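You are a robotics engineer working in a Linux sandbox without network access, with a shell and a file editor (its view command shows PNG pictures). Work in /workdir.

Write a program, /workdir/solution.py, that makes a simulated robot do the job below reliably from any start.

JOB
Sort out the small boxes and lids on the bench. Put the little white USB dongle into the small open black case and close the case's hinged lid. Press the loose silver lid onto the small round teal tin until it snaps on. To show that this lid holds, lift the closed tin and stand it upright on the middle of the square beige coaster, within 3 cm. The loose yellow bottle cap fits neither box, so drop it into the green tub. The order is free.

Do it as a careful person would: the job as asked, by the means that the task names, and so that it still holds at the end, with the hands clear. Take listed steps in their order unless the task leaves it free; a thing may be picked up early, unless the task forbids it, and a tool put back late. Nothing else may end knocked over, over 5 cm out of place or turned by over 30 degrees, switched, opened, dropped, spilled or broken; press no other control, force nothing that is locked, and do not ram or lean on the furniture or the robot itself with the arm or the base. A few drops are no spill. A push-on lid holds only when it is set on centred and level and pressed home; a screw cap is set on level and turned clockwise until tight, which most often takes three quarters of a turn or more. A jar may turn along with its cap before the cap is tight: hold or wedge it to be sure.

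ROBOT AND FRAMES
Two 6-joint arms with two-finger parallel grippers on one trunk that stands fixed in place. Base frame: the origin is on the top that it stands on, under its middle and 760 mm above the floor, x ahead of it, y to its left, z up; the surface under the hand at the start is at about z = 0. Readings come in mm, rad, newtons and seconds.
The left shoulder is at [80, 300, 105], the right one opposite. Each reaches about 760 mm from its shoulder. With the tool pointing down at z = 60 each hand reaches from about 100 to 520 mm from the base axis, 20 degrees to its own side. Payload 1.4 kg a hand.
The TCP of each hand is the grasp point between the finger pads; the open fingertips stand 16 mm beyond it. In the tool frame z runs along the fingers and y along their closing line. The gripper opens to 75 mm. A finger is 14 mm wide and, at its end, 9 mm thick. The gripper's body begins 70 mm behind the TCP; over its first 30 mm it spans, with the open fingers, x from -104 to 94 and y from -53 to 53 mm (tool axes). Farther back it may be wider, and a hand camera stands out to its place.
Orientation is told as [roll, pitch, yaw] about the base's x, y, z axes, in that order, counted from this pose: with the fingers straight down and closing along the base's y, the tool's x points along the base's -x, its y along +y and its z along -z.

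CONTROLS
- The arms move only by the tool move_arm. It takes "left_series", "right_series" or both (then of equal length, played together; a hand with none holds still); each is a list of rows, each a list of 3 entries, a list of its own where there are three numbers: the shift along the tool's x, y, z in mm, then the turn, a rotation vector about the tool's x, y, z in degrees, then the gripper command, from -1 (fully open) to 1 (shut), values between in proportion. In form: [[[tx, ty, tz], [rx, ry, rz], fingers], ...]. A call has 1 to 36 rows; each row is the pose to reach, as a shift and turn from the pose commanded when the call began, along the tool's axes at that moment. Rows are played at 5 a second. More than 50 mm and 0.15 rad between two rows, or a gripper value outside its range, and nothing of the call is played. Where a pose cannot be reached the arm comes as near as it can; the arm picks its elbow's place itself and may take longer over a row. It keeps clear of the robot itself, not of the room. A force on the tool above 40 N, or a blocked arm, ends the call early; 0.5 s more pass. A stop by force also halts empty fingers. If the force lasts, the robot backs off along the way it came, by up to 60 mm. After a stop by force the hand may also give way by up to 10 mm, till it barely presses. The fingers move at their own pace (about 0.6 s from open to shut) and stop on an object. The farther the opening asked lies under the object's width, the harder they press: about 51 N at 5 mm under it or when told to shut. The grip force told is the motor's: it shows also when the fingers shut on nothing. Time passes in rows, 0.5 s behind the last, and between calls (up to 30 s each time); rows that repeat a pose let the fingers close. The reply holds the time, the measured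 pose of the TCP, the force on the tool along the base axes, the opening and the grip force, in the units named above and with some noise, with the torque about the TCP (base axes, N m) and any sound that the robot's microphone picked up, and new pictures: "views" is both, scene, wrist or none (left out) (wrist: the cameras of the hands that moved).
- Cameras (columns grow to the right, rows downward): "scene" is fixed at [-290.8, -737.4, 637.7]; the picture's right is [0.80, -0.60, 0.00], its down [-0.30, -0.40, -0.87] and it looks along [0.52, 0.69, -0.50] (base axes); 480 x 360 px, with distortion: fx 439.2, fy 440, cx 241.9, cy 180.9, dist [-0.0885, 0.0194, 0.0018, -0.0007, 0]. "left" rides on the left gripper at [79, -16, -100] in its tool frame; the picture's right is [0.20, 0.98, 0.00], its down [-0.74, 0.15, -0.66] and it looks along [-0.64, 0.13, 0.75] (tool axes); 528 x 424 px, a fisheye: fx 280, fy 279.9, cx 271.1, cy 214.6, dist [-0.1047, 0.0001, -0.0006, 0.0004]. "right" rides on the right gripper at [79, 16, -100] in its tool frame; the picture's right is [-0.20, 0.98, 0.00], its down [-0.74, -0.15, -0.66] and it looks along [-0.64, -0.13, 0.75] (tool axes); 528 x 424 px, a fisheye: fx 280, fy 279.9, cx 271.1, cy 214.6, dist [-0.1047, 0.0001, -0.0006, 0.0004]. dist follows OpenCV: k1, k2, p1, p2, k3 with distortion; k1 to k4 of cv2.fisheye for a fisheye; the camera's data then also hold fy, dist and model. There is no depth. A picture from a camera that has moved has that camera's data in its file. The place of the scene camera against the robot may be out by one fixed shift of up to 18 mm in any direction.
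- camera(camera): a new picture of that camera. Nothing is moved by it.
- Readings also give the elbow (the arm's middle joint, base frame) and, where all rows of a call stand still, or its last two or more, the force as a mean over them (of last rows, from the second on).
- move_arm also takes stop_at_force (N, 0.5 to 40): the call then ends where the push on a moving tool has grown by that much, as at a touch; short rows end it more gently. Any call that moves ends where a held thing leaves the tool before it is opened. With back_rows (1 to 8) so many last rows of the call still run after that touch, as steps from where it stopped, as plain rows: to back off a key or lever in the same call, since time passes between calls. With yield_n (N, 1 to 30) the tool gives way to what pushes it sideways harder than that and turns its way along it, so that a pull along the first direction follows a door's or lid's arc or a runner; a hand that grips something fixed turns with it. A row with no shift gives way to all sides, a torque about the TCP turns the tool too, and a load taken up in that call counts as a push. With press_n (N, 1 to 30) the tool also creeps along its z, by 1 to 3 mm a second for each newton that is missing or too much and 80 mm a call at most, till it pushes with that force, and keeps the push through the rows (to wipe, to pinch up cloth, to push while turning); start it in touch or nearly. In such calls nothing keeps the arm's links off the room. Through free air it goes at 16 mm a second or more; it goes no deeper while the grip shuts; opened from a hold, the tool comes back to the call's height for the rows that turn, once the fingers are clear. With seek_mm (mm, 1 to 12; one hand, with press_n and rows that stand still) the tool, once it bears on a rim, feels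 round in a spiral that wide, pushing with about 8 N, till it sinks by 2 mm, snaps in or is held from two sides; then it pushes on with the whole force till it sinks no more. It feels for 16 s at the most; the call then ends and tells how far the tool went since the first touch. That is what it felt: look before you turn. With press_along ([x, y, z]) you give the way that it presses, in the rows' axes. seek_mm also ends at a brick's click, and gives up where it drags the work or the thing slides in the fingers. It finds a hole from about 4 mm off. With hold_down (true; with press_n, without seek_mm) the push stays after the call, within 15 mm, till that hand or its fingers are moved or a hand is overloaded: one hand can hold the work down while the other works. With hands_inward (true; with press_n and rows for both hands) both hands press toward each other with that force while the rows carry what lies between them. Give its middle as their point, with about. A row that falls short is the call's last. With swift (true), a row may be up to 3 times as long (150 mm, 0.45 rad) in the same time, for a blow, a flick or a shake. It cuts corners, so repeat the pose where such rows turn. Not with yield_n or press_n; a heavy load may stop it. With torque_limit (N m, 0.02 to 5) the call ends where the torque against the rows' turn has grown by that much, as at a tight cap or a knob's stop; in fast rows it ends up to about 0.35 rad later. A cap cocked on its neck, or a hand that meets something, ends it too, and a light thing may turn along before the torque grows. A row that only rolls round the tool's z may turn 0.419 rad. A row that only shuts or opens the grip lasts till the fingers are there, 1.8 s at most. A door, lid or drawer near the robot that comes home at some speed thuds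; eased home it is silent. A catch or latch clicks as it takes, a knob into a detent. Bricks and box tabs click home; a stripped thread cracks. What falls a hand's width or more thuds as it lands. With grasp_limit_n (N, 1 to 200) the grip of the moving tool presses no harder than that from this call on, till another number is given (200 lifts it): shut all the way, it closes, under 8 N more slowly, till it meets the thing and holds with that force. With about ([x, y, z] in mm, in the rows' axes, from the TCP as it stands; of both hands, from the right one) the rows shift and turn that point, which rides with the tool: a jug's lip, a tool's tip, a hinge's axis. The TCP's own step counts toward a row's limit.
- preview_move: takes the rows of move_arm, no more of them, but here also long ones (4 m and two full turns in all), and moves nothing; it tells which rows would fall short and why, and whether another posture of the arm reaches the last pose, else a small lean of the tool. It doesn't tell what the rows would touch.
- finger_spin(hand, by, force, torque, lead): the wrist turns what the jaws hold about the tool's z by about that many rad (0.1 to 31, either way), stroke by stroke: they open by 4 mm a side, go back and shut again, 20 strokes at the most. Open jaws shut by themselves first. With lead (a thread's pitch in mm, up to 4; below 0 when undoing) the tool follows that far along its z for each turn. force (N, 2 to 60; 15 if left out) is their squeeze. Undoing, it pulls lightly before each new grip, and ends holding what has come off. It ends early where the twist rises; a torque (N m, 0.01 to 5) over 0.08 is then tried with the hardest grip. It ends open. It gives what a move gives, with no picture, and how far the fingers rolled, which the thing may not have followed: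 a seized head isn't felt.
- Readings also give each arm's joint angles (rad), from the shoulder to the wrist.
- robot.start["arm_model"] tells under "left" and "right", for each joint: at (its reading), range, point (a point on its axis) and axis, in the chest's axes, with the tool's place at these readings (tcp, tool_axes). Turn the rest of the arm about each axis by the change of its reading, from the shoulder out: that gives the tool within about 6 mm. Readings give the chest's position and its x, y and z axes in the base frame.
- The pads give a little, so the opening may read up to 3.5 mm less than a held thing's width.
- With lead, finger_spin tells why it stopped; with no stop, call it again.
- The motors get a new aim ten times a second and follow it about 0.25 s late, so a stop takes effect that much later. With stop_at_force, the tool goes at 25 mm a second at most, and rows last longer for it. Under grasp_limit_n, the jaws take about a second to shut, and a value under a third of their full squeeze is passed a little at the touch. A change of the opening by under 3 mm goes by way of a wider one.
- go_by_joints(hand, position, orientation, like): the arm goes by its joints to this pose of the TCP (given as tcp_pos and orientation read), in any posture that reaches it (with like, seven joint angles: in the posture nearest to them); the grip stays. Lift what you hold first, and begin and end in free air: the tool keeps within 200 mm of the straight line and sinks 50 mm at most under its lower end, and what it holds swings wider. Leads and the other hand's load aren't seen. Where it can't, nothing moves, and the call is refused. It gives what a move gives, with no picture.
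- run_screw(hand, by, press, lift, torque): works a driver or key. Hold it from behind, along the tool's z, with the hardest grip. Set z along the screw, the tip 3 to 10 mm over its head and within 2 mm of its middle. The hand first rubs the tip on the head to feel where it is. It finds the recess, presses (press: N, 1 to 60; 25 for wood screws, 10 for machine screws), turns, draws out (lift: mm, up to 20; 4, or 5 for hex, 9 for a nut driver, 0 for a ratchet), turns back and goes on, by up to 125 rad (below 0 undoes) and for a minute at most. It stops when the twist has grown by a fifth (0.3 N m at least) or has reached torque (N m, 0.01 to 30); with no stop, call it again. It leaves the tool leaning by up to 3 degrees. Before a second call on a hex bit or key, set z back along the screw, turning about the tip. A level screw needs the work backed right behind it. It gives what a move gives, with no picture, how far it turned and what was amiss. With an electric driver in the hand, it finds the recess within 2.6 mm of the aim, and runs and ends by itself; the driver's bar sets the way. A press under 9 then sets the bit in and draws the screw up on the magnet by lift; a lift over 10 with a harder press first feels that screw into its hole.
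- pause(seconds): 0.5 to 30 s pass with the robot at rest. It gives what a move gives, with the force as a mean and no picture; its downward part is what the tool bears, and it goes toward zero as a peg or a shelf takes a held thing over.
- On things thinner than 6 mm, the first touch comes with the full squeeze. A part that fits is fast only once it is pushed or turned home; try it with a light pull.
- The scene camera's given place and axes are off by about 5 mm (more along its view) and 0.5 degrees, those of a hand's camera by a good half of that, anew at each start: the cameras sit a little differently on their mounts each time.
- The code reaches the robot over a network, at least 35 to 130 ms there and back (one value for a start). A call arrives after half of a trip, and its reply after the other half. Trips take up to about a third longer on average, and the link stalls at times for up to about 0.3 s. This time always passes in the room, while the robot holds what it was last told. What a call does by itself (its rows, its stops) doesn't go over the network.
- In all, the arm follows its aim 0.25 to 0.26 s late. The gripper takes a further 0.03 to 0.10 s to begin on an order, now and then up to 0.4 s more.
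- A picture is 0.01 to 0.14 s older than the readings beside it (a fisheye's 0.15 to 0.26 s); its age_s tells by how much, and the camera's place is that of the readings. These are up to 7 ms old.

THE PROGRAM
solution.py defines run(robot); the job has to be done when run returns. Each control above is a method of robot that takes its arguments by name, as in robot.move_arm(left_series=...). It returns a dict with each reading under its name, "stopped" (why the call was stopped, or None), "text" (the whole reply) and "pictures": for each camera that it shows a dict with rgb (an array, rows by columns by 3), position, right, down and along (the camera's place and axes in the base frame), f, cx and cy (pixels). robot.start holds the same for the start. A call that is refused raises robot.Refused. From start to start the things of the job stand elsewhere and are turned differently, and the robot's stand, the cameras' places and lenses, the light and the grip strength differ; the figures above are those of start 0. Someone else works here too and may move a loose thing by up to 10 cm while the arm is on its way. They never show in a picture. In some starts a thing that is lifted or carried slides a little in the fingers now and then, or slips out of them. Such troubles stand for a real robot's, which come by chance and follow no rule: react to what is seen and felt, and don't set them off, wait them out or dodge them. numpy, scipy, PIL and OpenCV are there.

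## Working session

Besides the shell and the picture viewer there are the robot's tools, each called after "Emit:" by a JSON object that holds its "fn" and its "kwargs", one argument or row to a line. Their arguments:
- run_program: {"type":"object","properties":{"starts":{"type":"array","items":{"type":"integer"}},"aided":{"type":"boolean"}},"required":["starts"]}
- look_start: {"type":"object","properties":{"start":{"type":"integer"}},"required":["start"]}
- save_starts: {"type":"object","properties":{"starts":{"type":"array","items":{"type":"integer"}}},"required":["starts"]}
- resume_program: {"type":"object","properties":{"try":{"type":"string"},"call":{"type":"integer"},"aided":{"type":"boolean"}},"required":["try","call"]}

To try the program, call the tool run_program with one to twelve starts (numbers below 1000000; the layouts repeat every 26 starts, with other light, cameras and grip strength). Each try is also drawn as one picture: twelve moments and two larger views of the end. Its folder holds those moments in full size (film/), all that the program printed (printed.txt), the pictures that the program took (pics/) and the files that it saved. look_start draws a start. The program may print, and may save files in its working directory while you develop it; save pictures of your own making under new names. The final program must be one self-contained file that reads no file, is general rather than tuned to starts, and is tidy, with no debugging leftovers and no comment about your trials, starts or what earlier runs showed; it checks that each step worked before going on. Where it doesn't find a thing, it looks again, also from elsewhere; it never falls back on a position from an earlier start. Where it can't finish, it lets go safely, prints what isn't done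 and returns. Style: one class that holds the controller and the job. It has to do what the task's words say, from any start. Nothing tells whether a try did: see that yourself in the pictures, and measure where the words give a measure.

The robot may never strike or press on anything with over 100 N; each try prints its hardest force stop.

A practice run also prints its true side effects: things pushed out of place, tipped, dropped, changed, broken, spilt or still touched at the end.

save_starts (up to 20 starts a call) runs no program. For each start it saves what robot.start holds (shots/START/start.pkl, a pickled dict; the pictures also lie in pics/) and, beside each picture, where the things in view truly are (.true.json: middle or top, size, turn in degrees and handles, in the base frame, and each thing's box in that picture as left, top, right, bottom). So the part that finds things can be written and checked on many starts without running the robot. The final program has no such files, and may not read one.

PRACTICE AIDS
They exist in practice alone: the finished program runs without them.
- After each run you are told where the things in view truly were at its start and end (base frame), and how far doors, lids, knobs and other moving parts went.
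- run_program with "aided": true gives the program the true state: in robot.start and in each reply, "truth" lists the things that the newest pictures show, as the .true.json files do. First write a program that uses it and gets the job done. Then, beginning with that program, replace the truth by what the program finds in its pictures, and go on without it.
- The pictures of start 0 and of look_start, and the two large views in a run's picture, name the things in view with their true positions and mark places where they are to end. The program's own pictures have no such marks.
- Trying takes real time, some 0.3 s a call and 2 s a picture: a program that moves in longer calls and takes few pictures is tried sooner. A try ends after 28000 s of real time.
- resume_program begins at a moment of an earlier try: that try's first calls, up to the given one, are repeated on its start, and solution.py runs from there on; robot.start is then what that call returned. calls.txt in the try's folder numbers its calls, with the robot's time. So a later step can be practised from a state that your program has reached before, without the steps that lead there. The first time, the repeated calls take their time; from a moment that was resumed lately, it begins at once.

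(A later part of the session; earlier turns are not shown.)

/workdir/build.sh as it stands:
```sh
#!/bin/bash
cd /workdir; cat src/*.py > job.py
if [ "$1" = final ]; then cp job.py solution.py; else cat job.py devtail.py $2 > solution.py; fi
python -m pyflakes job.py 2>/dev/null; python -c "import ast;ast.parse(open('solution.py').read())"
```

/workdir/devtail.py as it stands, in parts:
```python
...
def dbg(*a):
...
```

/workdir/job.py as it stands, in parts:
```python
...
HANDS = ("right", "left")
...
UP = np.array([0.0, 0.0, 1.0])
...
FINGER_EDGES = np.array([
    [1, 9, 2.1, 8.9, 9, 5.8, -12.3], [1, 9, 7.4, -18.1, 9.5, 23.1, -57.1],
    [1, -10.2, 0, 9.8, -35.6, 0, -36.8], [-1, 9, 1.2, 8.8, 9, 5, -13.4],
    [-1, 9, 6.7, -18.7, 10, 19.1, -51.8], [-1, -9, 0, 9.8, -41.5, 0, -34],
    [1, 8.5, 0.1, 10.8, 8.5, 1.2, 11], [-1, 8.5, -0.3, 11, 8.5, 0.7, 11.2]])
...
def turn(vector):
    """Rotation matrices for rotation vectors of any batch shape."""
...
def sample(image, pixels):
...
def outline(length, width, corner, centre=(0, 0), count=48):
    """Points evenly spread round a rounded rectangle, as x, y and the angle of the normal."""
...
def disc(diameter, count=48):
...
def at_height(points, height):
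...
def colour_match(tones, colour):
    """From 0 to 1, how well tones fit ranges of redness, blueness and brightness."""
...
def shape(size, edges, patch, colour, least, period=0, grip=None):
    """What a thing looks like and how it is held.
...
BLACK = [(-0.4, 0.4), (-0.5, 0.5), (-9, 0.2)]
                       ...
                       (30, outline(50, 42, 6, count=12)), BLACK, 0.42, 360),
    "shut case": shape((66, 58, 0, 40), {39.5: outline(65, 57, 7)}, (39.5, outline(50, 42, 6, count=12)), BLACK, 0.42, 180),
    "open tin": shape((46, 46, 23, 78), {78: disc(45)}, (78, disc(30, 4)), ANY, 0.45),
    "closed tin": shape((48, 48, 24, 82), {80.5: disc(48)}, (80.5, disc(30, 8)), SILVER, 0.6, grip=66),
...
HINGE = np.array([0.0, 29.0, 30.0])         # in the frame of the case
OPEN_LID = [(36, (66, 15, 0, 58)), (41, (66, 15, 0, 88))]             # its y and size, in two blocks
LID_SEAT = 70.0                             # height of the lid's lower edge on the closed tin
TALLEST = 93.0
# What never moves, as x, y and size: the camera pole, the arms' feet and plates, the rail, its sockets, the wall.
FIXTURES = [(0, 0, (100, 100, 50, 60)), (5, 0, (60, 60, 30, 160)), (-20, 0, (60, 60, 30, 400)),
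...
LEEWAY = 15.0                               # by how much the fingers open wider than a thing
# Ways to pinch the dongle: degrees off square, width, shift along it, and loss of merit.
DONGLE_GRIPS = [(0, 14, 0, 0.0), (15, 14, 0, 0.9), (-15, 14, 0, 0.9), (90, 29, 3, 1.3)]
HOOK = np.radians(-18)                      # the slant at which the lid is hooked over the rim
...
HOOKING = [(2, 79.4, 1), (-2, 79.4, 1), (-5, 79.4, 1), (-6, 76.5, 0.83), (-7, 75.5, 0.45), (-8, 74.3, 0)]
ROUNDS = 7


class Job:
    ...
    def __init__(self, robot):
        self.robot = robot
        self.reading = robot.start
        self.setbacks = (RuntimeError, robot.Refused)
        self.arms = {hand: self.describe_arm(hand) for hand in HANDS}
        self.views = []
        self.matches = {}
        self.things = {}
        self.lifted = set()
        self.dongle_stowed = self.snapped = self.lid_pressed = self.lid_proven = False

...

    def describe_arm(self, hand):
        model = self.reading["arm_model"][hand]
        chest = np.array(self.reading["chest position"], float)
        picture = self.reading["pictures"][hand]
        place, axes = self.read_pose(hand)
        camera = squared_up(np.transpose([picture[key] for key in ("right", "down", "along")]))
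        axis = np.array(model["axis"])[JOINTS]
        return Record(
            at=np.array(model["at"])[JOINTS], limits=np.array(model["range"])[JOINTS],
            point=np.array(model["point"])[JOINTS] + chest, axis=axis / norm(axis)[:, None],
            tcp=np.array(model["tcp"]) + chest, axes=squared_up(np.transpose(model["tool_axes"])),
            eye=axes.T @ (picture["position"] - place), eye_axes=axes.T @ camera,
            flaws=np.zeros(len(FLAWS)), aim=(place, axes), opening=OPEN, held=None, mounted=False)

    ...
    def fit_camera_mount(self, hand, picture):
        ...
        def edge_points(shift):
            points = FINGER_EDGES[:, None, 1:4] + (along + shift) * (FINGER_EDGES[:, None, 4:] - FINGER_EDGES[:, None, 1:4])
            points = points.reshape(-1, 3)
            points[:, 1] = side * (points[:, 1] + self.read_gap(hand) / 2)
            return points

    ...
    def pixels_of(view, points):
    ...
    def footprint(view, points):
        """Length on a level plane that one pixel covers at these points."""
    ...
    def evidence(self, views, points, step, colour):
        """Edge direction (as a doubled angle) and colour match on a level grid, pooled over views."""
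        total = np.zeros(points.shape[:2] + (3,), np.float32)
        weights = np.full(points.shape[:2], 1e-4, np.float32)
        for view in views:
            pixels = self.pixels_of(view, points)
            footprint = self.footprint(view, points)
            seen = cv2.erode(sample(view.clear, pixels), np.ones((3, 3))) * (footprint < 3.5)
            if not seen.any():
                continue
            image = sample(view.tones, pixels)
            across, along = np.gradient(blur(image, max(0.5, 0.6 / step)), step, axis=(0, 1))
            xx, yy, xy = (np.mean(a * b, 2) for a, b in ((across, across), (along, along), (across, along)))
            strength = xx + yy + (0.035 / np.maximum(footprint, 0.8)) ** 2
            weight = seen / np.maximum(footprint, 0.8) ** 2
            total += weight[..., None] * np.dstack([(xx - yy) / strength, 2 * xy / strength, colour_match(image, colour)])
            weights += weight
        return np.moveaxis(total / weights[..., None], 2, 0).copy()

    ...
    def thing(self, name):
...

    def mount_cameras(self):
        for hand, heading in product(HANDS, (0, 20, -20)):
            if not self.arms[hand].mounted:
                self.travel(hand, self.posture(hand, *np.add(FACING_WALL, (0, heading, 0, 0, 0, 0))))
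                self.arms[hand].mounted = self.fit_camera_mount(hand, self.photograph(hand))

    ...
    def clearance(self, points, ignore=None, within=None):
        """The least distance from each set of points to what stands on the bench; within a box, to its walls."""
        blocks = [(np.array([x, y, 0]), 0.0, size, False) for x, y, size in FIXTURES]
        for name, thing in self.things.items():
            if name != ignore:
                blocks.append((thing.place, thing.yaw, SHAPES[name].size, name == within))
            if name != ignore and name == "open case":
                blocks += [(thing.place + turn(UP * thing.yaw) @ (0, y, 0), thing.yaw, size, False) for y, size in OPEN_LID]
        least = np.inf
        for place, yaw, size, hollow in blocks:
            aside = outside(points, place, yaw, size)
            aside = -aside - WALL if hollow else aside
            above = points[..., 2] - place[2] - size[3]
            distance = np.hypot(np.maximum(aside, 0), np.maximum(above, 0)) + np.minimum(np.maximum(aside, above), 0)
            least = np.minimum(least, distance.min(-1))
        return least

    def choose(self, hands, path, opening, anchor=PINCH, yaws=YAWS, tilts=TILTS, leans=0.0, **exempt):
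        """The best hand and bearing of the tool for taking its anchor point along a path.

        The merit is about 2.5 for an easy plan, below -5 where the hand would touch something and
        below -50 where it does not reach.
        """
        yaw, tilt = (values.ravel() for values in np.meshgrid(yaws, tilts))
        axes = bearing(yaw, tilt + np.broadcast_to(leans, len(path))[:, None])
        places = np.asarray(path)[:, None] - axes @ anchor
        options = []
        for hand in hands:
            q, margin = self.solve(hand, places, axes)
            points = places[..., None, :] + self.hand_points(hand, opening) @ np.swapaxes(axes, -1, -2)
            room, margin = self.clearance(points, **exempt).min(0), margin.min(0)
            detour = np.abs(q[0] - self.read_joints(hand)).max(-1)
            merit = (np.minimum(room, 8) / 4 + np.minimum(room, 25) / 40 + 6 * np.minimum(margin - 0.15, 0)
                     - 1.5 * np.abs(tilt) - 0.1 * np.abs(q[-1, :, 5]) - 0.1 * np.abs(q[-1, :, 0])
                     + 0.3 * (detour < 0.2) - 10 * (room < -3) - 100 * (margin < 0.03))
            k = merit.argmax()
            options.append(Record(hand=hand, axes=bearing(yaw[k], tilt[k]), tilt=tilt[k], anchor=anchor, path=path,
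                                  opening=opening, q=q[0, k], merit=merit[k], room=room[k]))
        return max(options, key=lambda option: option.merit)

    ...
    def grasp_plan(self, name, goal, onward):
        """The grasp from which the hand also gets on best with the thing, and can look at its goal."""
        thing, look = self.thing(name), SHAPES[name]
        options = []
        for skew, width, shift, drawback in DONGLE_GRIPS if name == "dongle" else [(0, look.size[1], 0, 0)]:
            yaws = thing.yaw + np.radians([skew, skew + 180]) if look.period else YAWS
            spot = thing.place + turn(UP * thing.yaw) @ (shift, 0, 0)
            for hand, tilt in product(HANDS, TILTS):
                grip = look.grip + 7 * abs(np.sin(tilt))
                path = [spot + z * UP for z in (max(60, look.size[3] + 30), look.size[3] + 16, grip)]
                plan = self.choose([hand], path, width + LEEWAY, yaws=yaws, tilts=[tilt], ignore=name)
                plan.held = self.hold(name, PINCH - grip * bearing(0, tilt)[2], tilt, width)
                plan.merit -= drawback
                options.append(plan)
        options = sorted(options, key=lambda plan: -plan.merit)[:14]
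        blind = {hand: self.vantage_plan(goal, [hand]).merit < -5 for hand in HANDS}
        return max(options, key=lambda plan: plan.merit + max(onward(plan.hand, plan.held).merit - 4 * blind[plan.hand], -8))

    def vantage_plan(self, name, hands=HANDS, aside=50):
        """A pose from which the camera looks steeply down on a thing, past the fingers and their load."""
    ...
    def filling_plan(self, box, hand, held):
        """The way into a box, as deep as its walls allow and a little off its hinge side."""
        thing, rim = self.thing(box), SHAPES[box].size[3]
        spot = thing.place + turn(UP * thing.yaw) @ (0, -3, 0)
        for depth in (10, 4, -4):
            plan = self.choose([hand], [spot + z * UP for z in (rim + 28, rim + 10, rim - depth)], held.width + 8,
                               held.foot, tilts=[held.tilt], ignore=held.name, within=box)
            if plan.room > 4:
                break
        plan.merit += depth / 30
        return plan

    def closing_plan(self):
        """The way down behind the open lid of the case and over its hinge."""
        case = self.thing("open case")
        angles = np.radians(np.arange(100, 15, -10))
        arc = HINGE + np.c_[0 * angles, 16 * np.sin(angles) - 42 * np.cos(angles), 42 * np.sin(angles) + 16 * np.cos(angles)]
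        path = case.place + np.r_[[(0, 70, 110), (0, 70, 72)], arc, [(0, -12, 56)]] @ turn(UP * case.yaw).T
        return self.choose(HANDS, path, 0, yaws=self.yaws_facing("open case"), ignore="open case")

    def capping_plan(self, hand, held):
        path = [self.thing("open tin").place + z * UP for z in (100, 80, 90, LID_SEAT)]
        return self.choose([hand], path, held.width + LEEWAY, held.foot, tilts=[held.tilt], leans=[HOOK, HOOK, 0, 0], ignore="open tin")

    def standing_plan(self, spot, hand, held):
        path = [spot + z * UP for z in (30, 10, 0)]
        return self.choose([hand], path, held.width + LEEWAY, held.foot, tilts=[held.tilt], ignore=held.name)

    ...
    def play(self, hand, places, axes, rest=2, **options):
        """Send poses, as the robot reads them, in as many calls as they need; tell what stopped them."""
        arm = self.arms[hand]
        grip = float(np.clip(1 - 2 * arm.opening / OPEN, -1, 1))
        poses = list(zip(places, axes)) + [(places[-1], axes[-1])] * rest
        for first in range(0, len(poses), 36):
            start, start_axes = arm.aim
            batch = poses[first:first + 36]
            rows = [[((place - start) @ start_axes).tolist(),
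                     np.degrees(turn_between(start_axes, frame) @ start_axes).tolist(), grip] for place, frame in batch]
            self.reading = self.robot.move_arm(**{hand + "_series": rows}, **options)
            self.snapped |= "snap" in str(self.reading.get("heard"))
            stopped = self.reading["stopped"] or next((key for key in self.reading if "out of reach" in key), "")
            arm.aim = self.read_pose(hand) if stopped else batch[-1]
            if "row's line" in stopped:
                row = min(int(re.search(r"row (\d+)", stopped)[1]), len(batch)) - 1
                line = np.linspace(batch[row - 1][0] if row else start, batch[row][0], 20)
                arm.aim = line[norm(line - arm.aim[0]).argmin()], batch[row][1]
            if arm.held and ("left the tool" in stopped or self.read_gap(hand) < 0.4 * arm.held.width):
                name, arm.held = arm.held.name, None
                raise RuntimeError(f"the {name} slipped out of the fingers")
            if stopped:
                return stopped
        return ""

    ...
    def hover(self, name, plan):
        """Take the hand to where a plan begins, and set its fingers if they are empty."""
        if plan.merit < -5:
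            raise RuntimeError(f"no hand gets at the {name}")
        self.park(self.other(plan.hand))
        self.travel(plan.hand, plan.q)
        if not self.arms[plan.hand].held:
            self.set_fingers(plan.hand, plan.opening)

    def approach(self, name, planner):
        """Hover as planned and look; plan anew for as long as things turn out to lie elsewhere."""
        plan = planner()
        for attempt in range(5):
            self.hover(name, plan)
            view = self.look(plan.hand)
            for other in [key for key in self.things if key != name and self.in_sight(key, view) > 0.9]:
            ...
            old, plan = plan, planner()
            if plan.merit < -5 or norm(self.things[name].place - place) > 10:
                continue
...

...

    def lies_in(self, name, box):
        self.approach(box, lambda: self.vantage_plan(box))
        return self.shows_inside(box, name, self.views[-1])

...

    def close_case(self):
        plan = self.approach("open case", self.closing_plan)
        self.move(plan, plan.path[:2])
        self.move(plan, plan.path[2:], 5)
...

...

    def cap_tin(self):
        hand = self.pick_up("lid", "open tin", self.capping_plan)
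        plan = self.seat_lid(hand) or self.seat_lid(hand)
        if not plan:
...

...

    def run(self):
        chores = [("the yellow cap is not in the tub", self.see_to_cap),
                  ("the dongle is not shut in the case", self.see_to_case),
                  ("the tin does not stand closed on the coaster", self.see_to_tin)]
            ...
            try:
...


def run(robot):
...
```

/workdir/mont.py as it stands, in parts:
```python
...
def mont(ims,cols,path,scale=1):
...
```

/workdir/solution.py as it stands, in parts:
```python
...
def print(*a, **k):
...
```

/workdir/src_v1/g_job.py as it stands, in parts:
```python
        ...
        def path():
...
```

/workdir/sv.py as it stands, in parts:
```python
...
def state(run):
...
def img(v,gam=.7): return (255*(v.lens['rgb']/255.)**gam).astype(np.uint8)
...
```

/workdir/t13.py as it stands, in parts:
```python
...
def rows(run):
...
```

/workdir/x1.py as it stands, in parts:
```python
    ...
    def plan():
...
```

```bash
cd /workdir && python - <<'E'
def sub(f,a,b):
    f='src/'+f;s=open(f).read();assert s.count(a)==1,(f,a,s.count(a));open(f,'w').write(s.replace(a,b))
sub('a_shapes.py','''    "shut case": shape((66, 58, 0, 40), {39.5: outline(65, 57, 7)}, (39.5, outline(50, 42, 6, count=12)), BLACK, 0.42, 180),''',
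'''    "shut case": shape((66, 58, 0, 40), {39.5: outline(65, 57, 7)},
                       (39.5, outline(50, 42, 6, count=12)), BLACK, 0.42, 180),''')
sub('a_shapes.py','''TALLEST = 93.0
''','''TALLEST = 93.0                              # the closed tin on the coaster
''')
sub('a_shapes.py','''ROUNDS = 7
''','''ROUNDS = 7                                  # how often the job is taken up, setbacks included
''')
sub('b_kin.py','''        self.setbacks = (RuntimeError, robot.Refused)
''','''        self.setbacks = (RuntimeError, ValueError, robot.Refused)
''')
sub('b_kin.py','''        self.views = []
        self.matches = {}
        self.things = {}
        self.lifted = set()
''','''        self.views = []                     # wrist pictures with their camera poses
        self.matches = {}                   # rays to the same spots of the bench, by pair of views
        self.things = {}                    # what stands on the bench, by name
        self.lifted = set()                 # names of the things that a hand has held
''')
sub('b_kin.py','''    def describe_arm(self, hand):
''','''    def describe_arm(self, hand):
        """The nominal geometry of an arm and its camera, with the state that is kept for it."""
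''')
sub('c_map.py','''            points = FINGER_EDGES[:, None, 1:4] + (along + shift) * (FINGER_EDGES[:, None, 4:] - FINGER_EDGES[:, None, 1:4])
            points = points.reshape(-1, 3)
''','''            start, end = FINGER_EDGES[:, None, 1:4], FINGER_EDGES[:, None, 4:]
            points = (start + (along + shift) * (end - start)).reshape(-1, 3)
''')
sub('d_find.py','''            total += weight[..., None] * np.dstack([(xx - yy) / strength, 2 * xy / strength, colour_match(image, colour)])
''','''            signs = np.dstack([(xx - yy) / strength, 2 * xy / strength, colour_match(image, colour)])
            total += weight[..., None] * signs
''')
sub('d_find.py','''    def mount_cameras(self):
''','''    def mount_cameras(self):
        """Fit each camera to its hand, trying other stretches of the wall until the fingers show well."""
''')
sub('e_plan.py','''                blocks += [(thing.place + turn(UP * thing.yaw) @ (0, y, 0), thing.yaw, size, False) for y, size in OPEN_LID]
''','''                for y, size in OPEN_LID:
                    blocks.append((thing.place + turn(UP * thing.yaw) @ (0, y, 0), thing.yaw, size, False))
''')
sub('e_plan.py','''        options = sorted(options, key=lambda plan: -plan.merit)[:14]
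        blind = {hand: self.vantage_plan(goal, [hand]).merit < -5 for hand in HANDS}
        return max(options, key=lambda plan: plan.merit + max(onward(plan.hand, plan.held).merit - 4 * blind[plan.hand], -8))
''','''        blind = {hand: self.vantage_plan(goal, [hand]).merit < UNFIT for hand in HANDS}

        def overall(plan):
            return plan.merit + max(onward(plan.hand, plan.held).merit - 4 * blind[plan.hand], -8)

        return max(sorted(options, key=lambda plan: -plan.merit)[:14], key=overall)
''')
sub('e_plan.py','''        The merit is about 2.5 for an easy plan, below -5 where the hand would touch something and
        below -50 where it does not reach.
''','''        The merit is about 2.5 for an easy plan, and below UNFIT where the hand would run into
        something or does not reach.
''')
sub('a_shapes.py','''# Ways to pinch''','''UNFIT = -5.0                                # the merit below which a plan is not followed
# Ways to pinch''')
sub('g_job.py','''        if plan.merit < -5:
''','''        if plan.merit < UNFIT:
''')
sub('g_job.py','''            if plan.merit < -5 or''','''            if plan.merit < UNFIT or''')
sub('e_plan.py','''        arc = HINGE + np.c_[0 * angles, 16 * np.sin(angles) - 42 * np.cos(angles), 42 * np.sin(angles) + 16 * np.cos(angles)]
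''','''        arc = HINGE + turn(np.outer(angles, (-1, 0, 0))) @ (0, -42, 16)
''')
sub('e_plan.py','''    def capping_plan(self, hand, held):
''','''    def capping_plan(self, hand, held):
        """The way of the lid onto the tin, first slanted and then level."""
''')
sub('e_plan.py','''held.foot, tilts=[held.tilt], leans=[HOOK, HOOK, 0, 0], ignore="open tin")''','''held.foot, tilts=[held.tilt],
                           leans=[HOOK, HOOK, 0, 0], ignore="open tin")''')
sub('e_plan.py','''    def standing_plan(self, spot, hand, held):
''','''    def standing_plan(self, spot, hand, held):
        """The way straight down to a spot where the held thing is to stand."""
''')
sub('f_move.py','''            if "row's line" in stopped:
''','''            if "row's line" in stopped:     # after a touch the command stays on that line, as far as the tool got
''')
sub('g_job.py','''    def lies_in(self, name, box):
''','''    def lies_in(self, name, box):
        """Look into a box and tell whether the thing is there."""
''')
sub('g_job.py','''    def close_case(self):
''','''    def close_case(self):
        """Sweep the lid over with shut fingers, press it down and see that the case is shut."""
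''')
sub('g_job.py','''    def cap_tin(self):
''','''    def cap_tin(self):
        """Set the lid on the tin and press it home; lifting the tin afterwards is the check."""
''')
sub('g_job.py','''    def run(self):
''','''    def run(self):
        """Do the chores in turn; after a setback, map the bench anew and leave that chore for last."""
''')
E
python - <<'E'
import numpy as np,sys
sys.path.insert(0,'/workdir')
import os;os.chdir('/workdir');os.system('./build.sh final')
from job import *
a=np.radians(np.arange(100,15,-10))
print(np.abs(np.c_[0*a,16*np.sin(a)-42*np.cos(a),42*np.sin(a)+16*np.cos(a)]-turn(np.outer(a,(-1,0,0)))@(0,-42,16)).max())
E
cd /workdir; awk 'length>120' solution.py | wc -l; wc -l solution.py; grep -n "open(\|pickle\|dbg\|truth\|import" solution.py; sed -n '/handling things/,$p' solution.py | sed -n 1,60p
```

```text
1.4210854715202004e-14
0
1198 solution.py
7:import re
8:from itertools import product
9:from types import SimpleNamespace as Record
11:import cv2
12:import numpy as np
13:from scipy import sparse
14:from scipy.optimize import least_squares
15:from scipy.spatial.transform import Rotation
    # ------------------------------------------------------------------ handling things

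    def hover(self, name, plan):
        """Take the hand to where a plan begins, and set its fingers if they are empty."""
        if plan.merit < UNFIT:
            raise RuntimeError(f"no hand gets at the {name}")
        self.park(self.other(plan.hand))
        self.travel(plan.hand, plan.q)
        if not self.arms[plan.hand].held:
            self.set_fingers(plan.hand, plan.opening)

    def approach(self, name, planner):
        """Hover as planned and look; plan anew for as long as things turn out to lie elsewhere."""
        plan = planner()
        for attempt in range(5):
            self.hover(name, plan)
            view = self.look(plan.hand)
            for other in [key for key in self.things if key != name and self.in_sight(key, view) > 0.9]:
                self.follow(other, view)
            place = self.things[name].place
            if self.in_sight(name, view) > 0.6 and not self.follow(name, view):
                raise RuntimeError(f"the {name} is not where it was")
            old, plan = plan, planner()
            if plan.merit < UNFIT or norm(self.things[name].place - place) > 10:
                continue
            if plan.hand == old.hand and np.abs(plan.q - old.q).max() < 0.2:
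                return plan
            if attempt >= 2:                # plans of like merit may take turns without end
                self.hover(name, plan)
                return plan
        raise RuntimeError(f"the {name} does not stay put")

    def pick_up(self, name, goal, onward):
        """Grasp a thing with the hand that can take it on from there, lift it and return that hand."""
        plan = self.approach(name, lambda: self.grasp_plan(name, goal, onward))
        hand, width = plan.hand, plan.held.width
        self.set_fingers(hand, plan.opening)
        self.move(plan, plan.path[1:2])
        self.settle(plan, plan.path[2])
        self.set_fingers(hand, 0)
        if not width - 7 < self.read_gap(hand) < width + 4:
            self.set_fingers(hand, max(plan.opening, self.read_gap(hand) + 6))
            raise RuntimeError(f"the fingers missed the {name}")
        place, axes = self.tool_pose(hand, self.read_joints(hand))
        foot = (np.r_[plan.path[2][:2], self.things.pop(name).place[2]] - place) @ axes * (1, 0, 1)
        self.arms[hand].held = self.hold(name, foot, plan.tilt, width)
        self.lifted.add(name)
        self.move(plan, [plan.path[2] + 28 * UP], 8)
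        return hand

    def stand_down(self, plan):
        """Lower what the hand holds until it stands, let go and rise clear of it."""
        self.move(plan, plan.path[1:2])
        self.touch_down(plan, plan.path[2] - 2 * UP)
        self.set_fingers(plan.hand, plan.opening)
        self.move(plan, [plan.path[2] + 40 * UP])

    def recover(self):
        """Set down whatever a hand still holds, on a bare place, and take the hands out of the way."""
        for hand, arm in self.arms.items():
```

```bash
cd /workdir && cat > x11.py <<'E'

def EXPERIMENT(J):
    rng = np.random.default_rng(int(abs(J.reading['left_tcp_pos'][1]) * 10 + J.reading['right_tcp_pos'][2] * 1000))
    todo = {'lid', 'closed tin'}
    inner = J.robot.r
    class Drop:
        def __getattr__(s, name): return getattr(inner, name)
        def move_arm(s, **k):
            h = 'left' if 'left_series' in k else 'right'; held = J.arms[h].held; rows = k[h + '_series']
            if held and held.name in todo and any(f.name == 'travel' for f in traceback.extract_stack()):
                todo.discard(held.name); n = len(rows); i = int(rng.uniform(.15, .8) * n)
                rows += [list(rows[-1]) for _ in range(max(0, min(36, i + 9) - n))]
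                for r in rows[i:i + 3]: r[2] = -0.5
                dbg('INJECT', held.name, i, n)
            return inner.move_arm(**k)
    J.robot.r = Drop()
    J.run()
E
./build.sh dev x11.py
```

```text
(no output)
```

Emit:
{"fn": "run_program", "kwargs": {
  "starts": [64,66,69,72,75,80]
}}

```text
start 64: the program ran to its end; ended at 1524 s after 524 calls; force stops 0; side effects: string tin tipped; string tin was dropped, not set down; picture: runs/033_start64/film.png
truly, at the start (base frame, mm): usb dongle middle [186.0, -4.0, 4.0], turned 16.0 degrees; charging case middle [346.0, 144.0, 15.0], turned 146.0 degrees; charging case lid middle [324.0, 111.0, 58.0], turned to 100.0 degrees (shut 0.0, open 100.0); string cleaner tin middle [106.0, -122.0, 39.0], turned -73.0 degrees; stone coaster middle [380.0, -112.0, 6.0], turned -57.0 degrees; lid middle [250.0, -310.0, 7.0], turned 0.0 degrees; dead cell tub middle [337.0, -423.0, 35.0], turned -14.0 degrees; tin lid middle [350.0, -230.0, 6.0], turned 0.0 degrees; headphones middle [270.0, 430.0, 37.0], turned 80.0 degrees; pen pot middle [380.0, 590.0, 49.0], turned 0.0 degrees; marker pen middle [50.0, 530.0, 9.0], turned 70.0 degrees
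truly, at the end (base frame, mm): charging case middle [346.0, 144.0, 15.0], turned 146.0 degrees; charging case lid middle [346.0, 144.0, 36.0], turned to -0.0 degrees (shut 0.0, open 100.0); string cleaner tin middle [237.0, -132.0, 24.0], turned -63.0 degrees; stone coaster middle [380.0, -112.0, 6.0], turned -57.0 degrees; lid middle [335.0, -425.0, 11.0], turned -45.0 degrees; dead cell tub middle [337.0, -423.0, 35.0], turned -14.0 degrees; headphones middle [270.0, 430.0, 37.0], turned 80.0 degrees; pen pot middle [380.0, 590.0, 49.0], turned 0.0 degrees; tin lid middle [203.0, -147.0, 24.0], turned 117.0 degrees; marker pen middle [50.0, 530.0, 9.0], turned 70.0 degrees; tumbler middle [150.0, 750.0, 46.0], turned 0.0 degrees
truly, parts that move: charging case lid turns from 0 (shut) to 100 (open) degrees: 100 at the start, -0 to 100 on the way, -0 at the end
Setback: the lid slipped out of the fingers
Setback: the closed tin slipped out of the fingers
Setback: the lid was not found
Setback: the lid was not found
Setback: the lid was not found
Setback: the lid was not found
Setback: the lid was not found
Not done: the tin does not stand closed on the coaster.

start 66: the program ran to its end; ended at 632 s after 231 calls; force stops 0; side effects: none; picture: runs/033_start66/film.png
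truly, at the start (base frame, mm): usb dongle middle [218.0, 193.0, 4.0], turned -67.0 degrees; charging case middle [356.0, 222.0, 15.0], turned 138.0 degrees; charging case lid middle [330.0, 192.0, 58.0], turned to 100.0 degrees (shut 0.0, open 100.0); string cleaner tin middle [145.0, 24.0, 39.0], turned -138.0 degrees; stone coaster middle [315.0, 63.0, 6.0], turned 177.0 degrees; lid middle [250.0, -260.0, 7.0], turned 0.0 degrees; dead cell tub middle [287.0, -416.0, 35.0], turned 72.0 degrees; tin lid middle [350.0, -180.0, 6.0], turned 0.0 degrees; headphones middle [270.0, 480.0, 37.0], turned 80.0 degrees; pen pot middle [380.0, 640.0, 49.0], turned 0.0 degrees
truly, at the end (base frame, mm): charging case middle [356.0, 222.0, 15.0], turned 138.0 degrees; charging case lid middle [356.0, 222.0, 36.0], turned to -0.0 degrees (shut 0.0, open 100.0); string cleaner tin middle [316.0, 63.0, 50.0], turned -37.0 degrees; stone coaster middle [315.0, 63.0, 6.0], turned 177.0 degrees; lid middle [290.0, -416.0, 11.0], turned -30.0 degrees; dead cell tub middle [287.0, -416.0, 35.0], turned 72.0 degrees; headphones middle [270.0, 480.0, 37.0], turned 80.0 degrees; pen pot middle [380.0, 640.0, 49.0], turned 0.0 degrees; tin lid middle [316.0, 63.0, 87.0], turned 4.0 degrees; marker pen middle [50.0, 580.0, 9.0], turned 70.0 degrees
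truly, parts that move: charging case lid turns from 0 (shut) to 100 (open) degrees: 100 at the start, -0 to 100 on the way, -0 at the end
Setback: the lid slipped out of the fingers
Setback: the closed tin slipped out of the fingers

start 69: the program ran to its end; ended at 1504 s after 517 calls; force stops 0; side effects: string tin tipped; string tin was dropped, not set down; picture: runs/033_start69/film.png
truly, at the start (base frame, mm): charging case middle [431.0, 217.0, 15.0], turned 75.0 degrees; charging case lid middle [393.0, 227.0, 58.0], turned to 100.0 degrees (shut 0.0, open 100.0); string cleaner tin middle [143.0, -150.0, 39.0], turned -53.0 degrees; stone coaster middle [304.0, -9.0, 6.0], turned -61.0 degrees; lid middle [250.0, -210.0, 7.0], turned 0.0 degrees; dead cell tub middle [355.0, -323.0, 35.0], turned 15.0 degrees; tin lid middle [350.0, -130.0, 6.0], turned 0.0 degrees; headphones middle [270.0, 530.0, 37.0], turned 80.0 degrees; pen pot middle [380.0, 690.0, 49.0], turned 0.0 degrees
truly, at the end (base frame, mm): charging case middle [431.0, 217.0, 15.0], turned 75.0 degrees; charging case lid middle [431.0, 217.0, 36.0], turned to -0.0 degrees (shut 0.0, open 100.0); string cleaner tin middle [221.0, -48.0, 24.0], turned -65.0 degrees; stone coaster middle [304.0, -9.0, 6.0], turned -61.0 degrees; lid middle [355.0, -327.0, 11.0], turned -104.0 degrees; dead cell tub middle [355.0, -323.0, 35.0], turned 15.0 degrees; headphones middle [270.0, 530.0, 37.0], turned 80.0 degrees; tin lid middle [187.0, -63.0, 24.0], turned -65.0 degrees; pen pot middle [380.0, 690.0, 49.0], turned 0.0 degrees; marker pen middle [50.0, 630.0, 9.0], turned 70.0 degrees
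truly, parts that move: charging case lid turns from 0 (shut) to 100 (open) degrees: 100 at the start, -0 to 100 on the way, -0 at the end
Setback: the lid slipped out of the fingers
Setback: the closed tin slipped out of the fingers
Setback: the lid was not found
Setback: the lid was not found
Setback: the lid was not found
Setback: the lid was not found
Setback: the lid was not found
Not done: the tin does not stand closed on the coaster.

start 72: the program ran to its end; ended at 923 s after 309 calls; force stops 0; side effects: none; picture: runs/033_start72/film.png
truly, at the start (base frame, mm): usb dongle middle [284.0, 113.0, 4.0], turned -4.0 degrees; charging case middle [280.0, 180.0, 15.0], turned -47.0 degrees; charging case lid middle [309.0, 207.0, 58.0], turned to 100.0 degrees (shut 0.0, open 100.0); string cleaner tin middle [209.0, -163.0, 39.0], turned 26.0 degrees; stone coaster middle [347.0, 3.0, 6.0], turned 81.0 degrees; lid middle [250.0, -310.0, 7.0], turned 0.0 degrees; dead cell tub middle [398.0, -347.0, 35.0], turned -11.0 degrees; tin lid middle [350.0, -230.0, 6.0], turned 0.0 degrees; headphones middle [270.0, 430.0, 37.0], turned 80.0 degrees; pen pot middle [380.0, 590.0, 49.0], turned 0.0 degrees; marker pen middle [50.0, 530.0, 9.0], turned 70.0 degrees
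truly, at the end (base frame, mm): charging case middle [315.0, 245.0, 15.0], turned -56.0 degrees; charging case lid middle [315.0, 245.0, 36.0], turned to -0.0 degrees (shut 0.0, open 100.0); string cleaner tin middle [209.0, -163.0, 39.0], turned 26.0 degrees; stone coaster middle [347.0, 3.0, 6.0], turned 81.0 degrees; lid middle [394.0, -350.0, 11.0], turned 30.0 degrees; dead cell tub middle [398.0, -347.0, 35.0], turned -11.0 degrees; headphones middle [270.0, 430.0, 37.0], turned 80.0 degrees; tin lid middle [267.0, -182.0, 6.0], turned -147.0 degrees; pen pot middle [380.0, 590.0, 49.0], turned 0.0 degrees; marker pen middle [50.0, 530.0, 9.0], turned 70.0 degrees; tumbler middle [150.0, 750.0, 46.0], turned 0.0 degrees
truly, parts that move: charging case lid turns from 0 (shut) to 100 (open) degrees: 100 at the start, -0 to 100 on the way, -0 at the end
Setback: the lid slipped out of the fingers
Setback: the lid was not found
Setback: the lid was not found
Setback: the lid was not found
Setback: the lid was not found
Setback: the lid was not found
Setback: the lid was not found
Not done: the tin does not stand closed on the coaster.

start 75: the program ran to its end; ended at 1003 s after 338 calls; force stops 0; side effects: string tin was dragged, not carried; picture: runs/033_start75/film.png
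truly, at the start (base frame, mm): usb dongle middle [180.0, 42.0, 4.0], turned 35.0 degrees; charging case middle [415.0, 247.0, 15.0], turned 49.0 degrees; charging case lid middle [385.0, 273.0, 58.0], turned to 100.0 degrees (shut 0.0, open 100.0); string cleaner tin middle [237.0, -194.0, 39.0], turned 106.0 degrees; stone coaster middle [292.0, -52.0, 6.0], turned -6.0 degrees; lid middle [250.0, -260.0, 7.0], turned 0.0 degrees; dead cell tub middle [345.0, -371.0, 35.0], turned -54.0 degrees; tin lid middle [350.0, -180.0, 6.0], turned 0.0 degrees; headphones middle [270.0, 480.0, 37.0], turned 80.0 degrees; pen pot middle [380.0, 640.0, 49.0], turned 0.0 degrees
truly, at the end (base frame, mm): charging case middle [415.0, 247.0, 15.0], turned 48.0 degrees; charging case lid middle [415.0, 247.0, 36.0], turned to -0.0 degrees (shut 0.0, open 100.0); string cleaner tin middle [172.0, -263.0, 39.0], turned 102.0 degrees; stone coaster middle [292.0, -52.0, 6.0], turned -6.0 degrees; lid middle [347.0, -373.0, 11.0], turned -75.0 degrees; dead cell tub middle [345.0, -371.0, 35.0], turned -54.0 degrees; headphones middle [270.0, 480.0, 37.0], turned 80.0 degrees; tin lid middle [219.0, -258.0, 6.0], turned -101.0 degrees; pen pot middle [380.0, 640.0, 49.0], turned 0.0 degrees; marker pen middle [50.0, 580.0, 9.0], turned 70.0 degrees
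truly, parts that move: charging case lid turns from 0 (shut) to 100 (open) degrees: 100 at the start, -0 to 100 on the way, -0 at the end
Setback: the lid slipped out of the fingers
Setback: the lid is not where it was
Setback: the lid is not where it was
Setback: the lid is not where it was
Setback: the lid is not where it was
Setback: the lid is not where it was
Setback: the lid is not where it was
Not done: the tin does not stand closed on the coaster.

start 80: the program ran to its end; ended at 890 s after 308 calls; force stops 0; side effects: none; picture: runs/033_start80/film.png
truly, at the start (base frame, mm): charging case middle [261.0, 215.0, 15.0], turned -102.0 degrees; charging case lid middle [300.0, 207.0, 58.0], turned to 100.0 degrees (shut 0.0, open 100.0); string cleaner tin middle [136.0, -74.0, 39.0], turned -92.0 degrees; stone coaster middle [238.0, -81.0, 6.0], turned -16.0 degrees; lid middle [250.0, -310.0, 7.0], turned 0.0 degrees; dead cell tub middle [324.0, -425.0, 35.0], turned -150.0 degrees; tin lid middle [350.0, -230.0, 6.0], turned 0.0 degrees; headphones middle [270.0, 430.0, 37.0], turned 80.0 degrees; pen pot middle [380.0, 590.0, 49.0], turned 0.0 degrees
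truly, at the end (base frame, mm): charging case middle [261.0, 215.0, 15.0], turned -102.0 degrees; charging case lid middle [261.0, 215.0, 36.0], turned to -0.0 degrees (shut 0.0, open 100.0); string cleaner tin middle [136.0, -74.0, 39.0], turned -92.0 degrees; stone coaster middle [238.0, -81.0, 6.0], turned -16.0 degrees; lid middle [325.0, -425.0, 11.0], turned -105.0 degrees; dead cell tub middle [324.0, -425.0, 35.0], turned -150.0 degrees; headphones middle [270.0, 430.0, 37.0], turned 80.0 degrees; pen pot middle [380.0, 590.0, 49.0], turned 0.0 degrees; marker pen middle [50.0, 530.0, 9.0], turned 70.0 degrees; tin lid middle [236.0, -73.0, 17.0], turned -8.0 degrees; tumbler middle [150.0, 750.0, 46.0], turned 0.0 degrees
truly, parts that move: charging case lid turns from 0 (shut) to 100 (open) degrees: 100 at the start, -0 to 100 on the way, -0 at the end
Setback: the lid slipped out of the fingers
Setback: the lid was not found
Setback: the lid was not found
Setback: the lid was not found
Setback: the lid was not found
Setback: the lid was not found
Setback: the lid was not found
Not done: the tin does not stand closed on the coaster.
```

```bash
cd /workdir && for s in 64 66 69 72 75 80; do echo "== $s"; grep -A1 "INJECT" runs/033_start$s/debug.txt | cut -c1-150; grep "search lid" runs/033_start$s/debug.txt | cut -c8-100 | head -7; done; cat > t29.py <<'E'
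from sv import *
ims=[]
for r,p in (('033_start72',(267,-182,6)),('033_start75',(219,-258,6)),('033_start80',(236,-73,17)),('033_start64',(230,-132,24)),('033_start69',(215,-50,24))):
    J=state(r);V=J.views[-16:];p=np.array(p,float)
    sc=[(sample(v.clear,J.pixels_of(v,p+at_height(disc(90,12),0))[None]).mean()/J.footprint(v,p)**.5,i) for i,v in enumerate(V)]
    for _,i in sorted(sc)[::-1][:2]:
        v=V[i];c=J.pixels_of(v,p);im=cv2.getRectSubPix(img(v),(150,150),(float(c[0]),float(c[1])));im=cv2.resize(im,None,fx=2.4,fy=2.4,interpolation=cv2.INTER_CUBIC);cv2.putText(im,r,(5,20),0,.6,(255,255,0));ims.append(im)
    del J
mont(ims,4,'v/a.png',1)
E
python t29.py
```

```text
== 64
INJECT lid 22 28
110 t301 r travel<hover n31  tcp [110.5 -73.  121.7] z [-0.1  0. ] F [ 0.4 -0.7 -1.5] gap 0.0  {'heard': 'thud'}
--
INJECT closed tin 10 17
182 t493 r travel<hover n19  tcp [ 371.9 -115.8  115.4] z [-0.1 -0. ] F [0.6 1.5 1. ] gap 0.1  
 search lid 16v () -> [ 339.5 -233.2    0. ] yaw 0 score 0.98 5.8s
 search lid 1v (8, 12) -> [ 339.8 -232.9    0. ] yaw 0 score 0.98 0.0s
 search lid 1v (8, 12) -> [ 339.7 -233.4    0. ] yaw 0 score 0.99 0.0s
 search lid 1v (8, 12) -> [ 340.4 -232.4    0. ] yaw 0 score 0.97 0.0s
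 search lid 16v () -> [159.5 -93.4   0. ] yaw 0 score 0.98 5.4s
 search lid 1v (8, 12) -> [159.7 -93.2   0. ] yaw 0 score 0.98 0.0s
 search lid 16v () -> [ 312.9 -429.8    0. ] yaw 0 score 0.37 7.5s
== 66
INJECT lid 13 17
101 t284 r travel<hover n22  tcp [192.9  25.6 119.6] z [ 0.1 -0.3] F [0.  0.7 0. ] gap 0.1  {'heard': 'thud'}
--
INJECT closed tin 11 21
176 t477 l travel<hover n21  tcp [316.3  63.3 116.8] z [0. 0.] F [ 3.8 -2.3  1.8] gap 0.3  
 search lid 16v () -> [ 344.8 -183.     0. ] yaw 0 score 0.98 1.6s
 search lid 1v (8, 12) -> [ 344.3 -183.1    0. ] yaw 0 score 0.98 0.0s
 search lid 16v () -> [201.5 -28.9   0. ] yaw 0 score 0.95 5.3s
 search lid 1v (8, 12) -> [201.  -28.3   0. ] yaw 0 score 0.98 0.0s
 search lid 16v () -> [233.4  23.6   0. ] yaw 0 score 0.41 4.6s
== 69
INJECT lid 8 12
100 t294 r travel<hover n17  tcp [ 168.  -105.3  120.5] z [0.4 0.2] F [0.8 1.2 1. ] gap 0.0  {'heard': 'thud'}
--
INJECT closed tin 9 14
175 t486 r travel<hover n18  tcp [306.   -9.2 117.5] z [0.3 0.3] F [-2.2 -2.2 -0.9] gap 0.1  
 search lid 16v () -> [ 351.5 -129.8    0. ] yaw 0 score 0.95 4.5s
 search lid 1v (8, 12) -> [ 351.8 -129.5    0. ] yaw 0 score 0.98 0.0s
 search lid 16v () -> [ 197.4 -102.     0. ] yaw 0 score 0.95 5.5s
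 search lid 1v (8, 12) -> [ 197.6 -101.8    0. ] yaw 0 score 0.97 0.0s
 search lid 16v () -> [357.9  48.8   0. ] yaw 0 score 0.29 5.2s
 search lid 32v () -> [358.6  45.4   0. ] yaw 0 score 0.27 7.8s
 search lid 16v () -> [319.9 464.6   0. ] yaw 0 score 0.30 1.3s
== 72
INJECT lid 4 10
102 t295 r travel<hover n13  tcp [ 249.4 -130.5  120.8] z [-0.  0.] F [ 0.6  0.  -1.2] gap 0.1  
 search lid 16v () -> [ 351.1 -235.5    0. ] yaw 0 score 0.98 6.1s
 search lid 1v (8, 12) -> [ 351. -236.    0.] yaw 0 score 0.98 0.0s
 search lid 16v () -> [ 271.2 -186.3    0. ] yaw 0 score 0.62 5.3s
 search lid 16v () -> [ 269.4 -185.6    0. ] yaw 0 score 0.68 3.6s
 search lid 16v () -> [ 269.4 -186.     0. ] yaw 0 score 0.67 3.7s
 search lid 16v () -> [ 270.9 -186.     0. ] yaw 0 score 0.62 3.4s
 search lid 16v () -> [ 269.  -184.8    0. ] yaw 0 score 0.66 3.4s
== 75
INJECT lid 11 17
101 t291 r travel<hover n20  tcp [ 217.7 -262.6  121.6] z [ 0.5 -0.4] F [1.4 0.7 0.1] gap 0.0  {'heard': 'thud'}
 search lid 16v () -> [ 347.4 -184.5    0. ] yaw 0 score 0.98 4.5s
 search lid 1v (8, 12) -> [ 348.  -184.6    0. ] yaw 0 score 0.98 0.0s
 search lid 16v () -> [ 216.8 -260.3    0. ] yaw 0 score 0.74 5.2s
 search lid 1v (8, 12) -> [ 212.5 -259.6    0. ] yaw 0 score 0.52 0.0s
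 search lid 1v (130,) -> [ 165.3 -265.9    0. ] yaw 0 score 0.70 0.0s
 search lid 16v () -> [ 215.3 -259.8    0. ] yaw 0 score 0.75 1.6s
 search lid 1v (8, 12) -> [ 217.1 -259.9    0. ] yaw 0 score 0.39 0.0s
== 80
INJECT lid 9 16
101 t283 r travel<hover n18  tcp [146.7 -27.  119.6] z [ 0.1 -0.1] F [-0.1 -0.2 -1.4] gap 0.0  
 search lid 16v () -> [ 331.3 -236.6    0. ] yaw 0 score 0.97 1.5s
 search lid 1v (8, 12) -> [ 331.2 -236.3    0. ] yaw 0 score 0.97 0.0s
 search lid 16v () -> [224.4 -74.6  11. ] yaw 0 score 0.70 5.6s
 search lid 16v () -> [224.4 -74.9  11. ] yaw 0 score 0.70 2.8s
 search lid 16v () -> [223.7 -74.6  11. ] yaw 0 score 0.70 4.3s
 search lid 16v () -> [224.3 -74.2  11. ] yaw 0 score 0.71 4.8s
 search lid 16v () -> [224.  -74.5  11. ] yaw 0 score 0.71 3.2s
```

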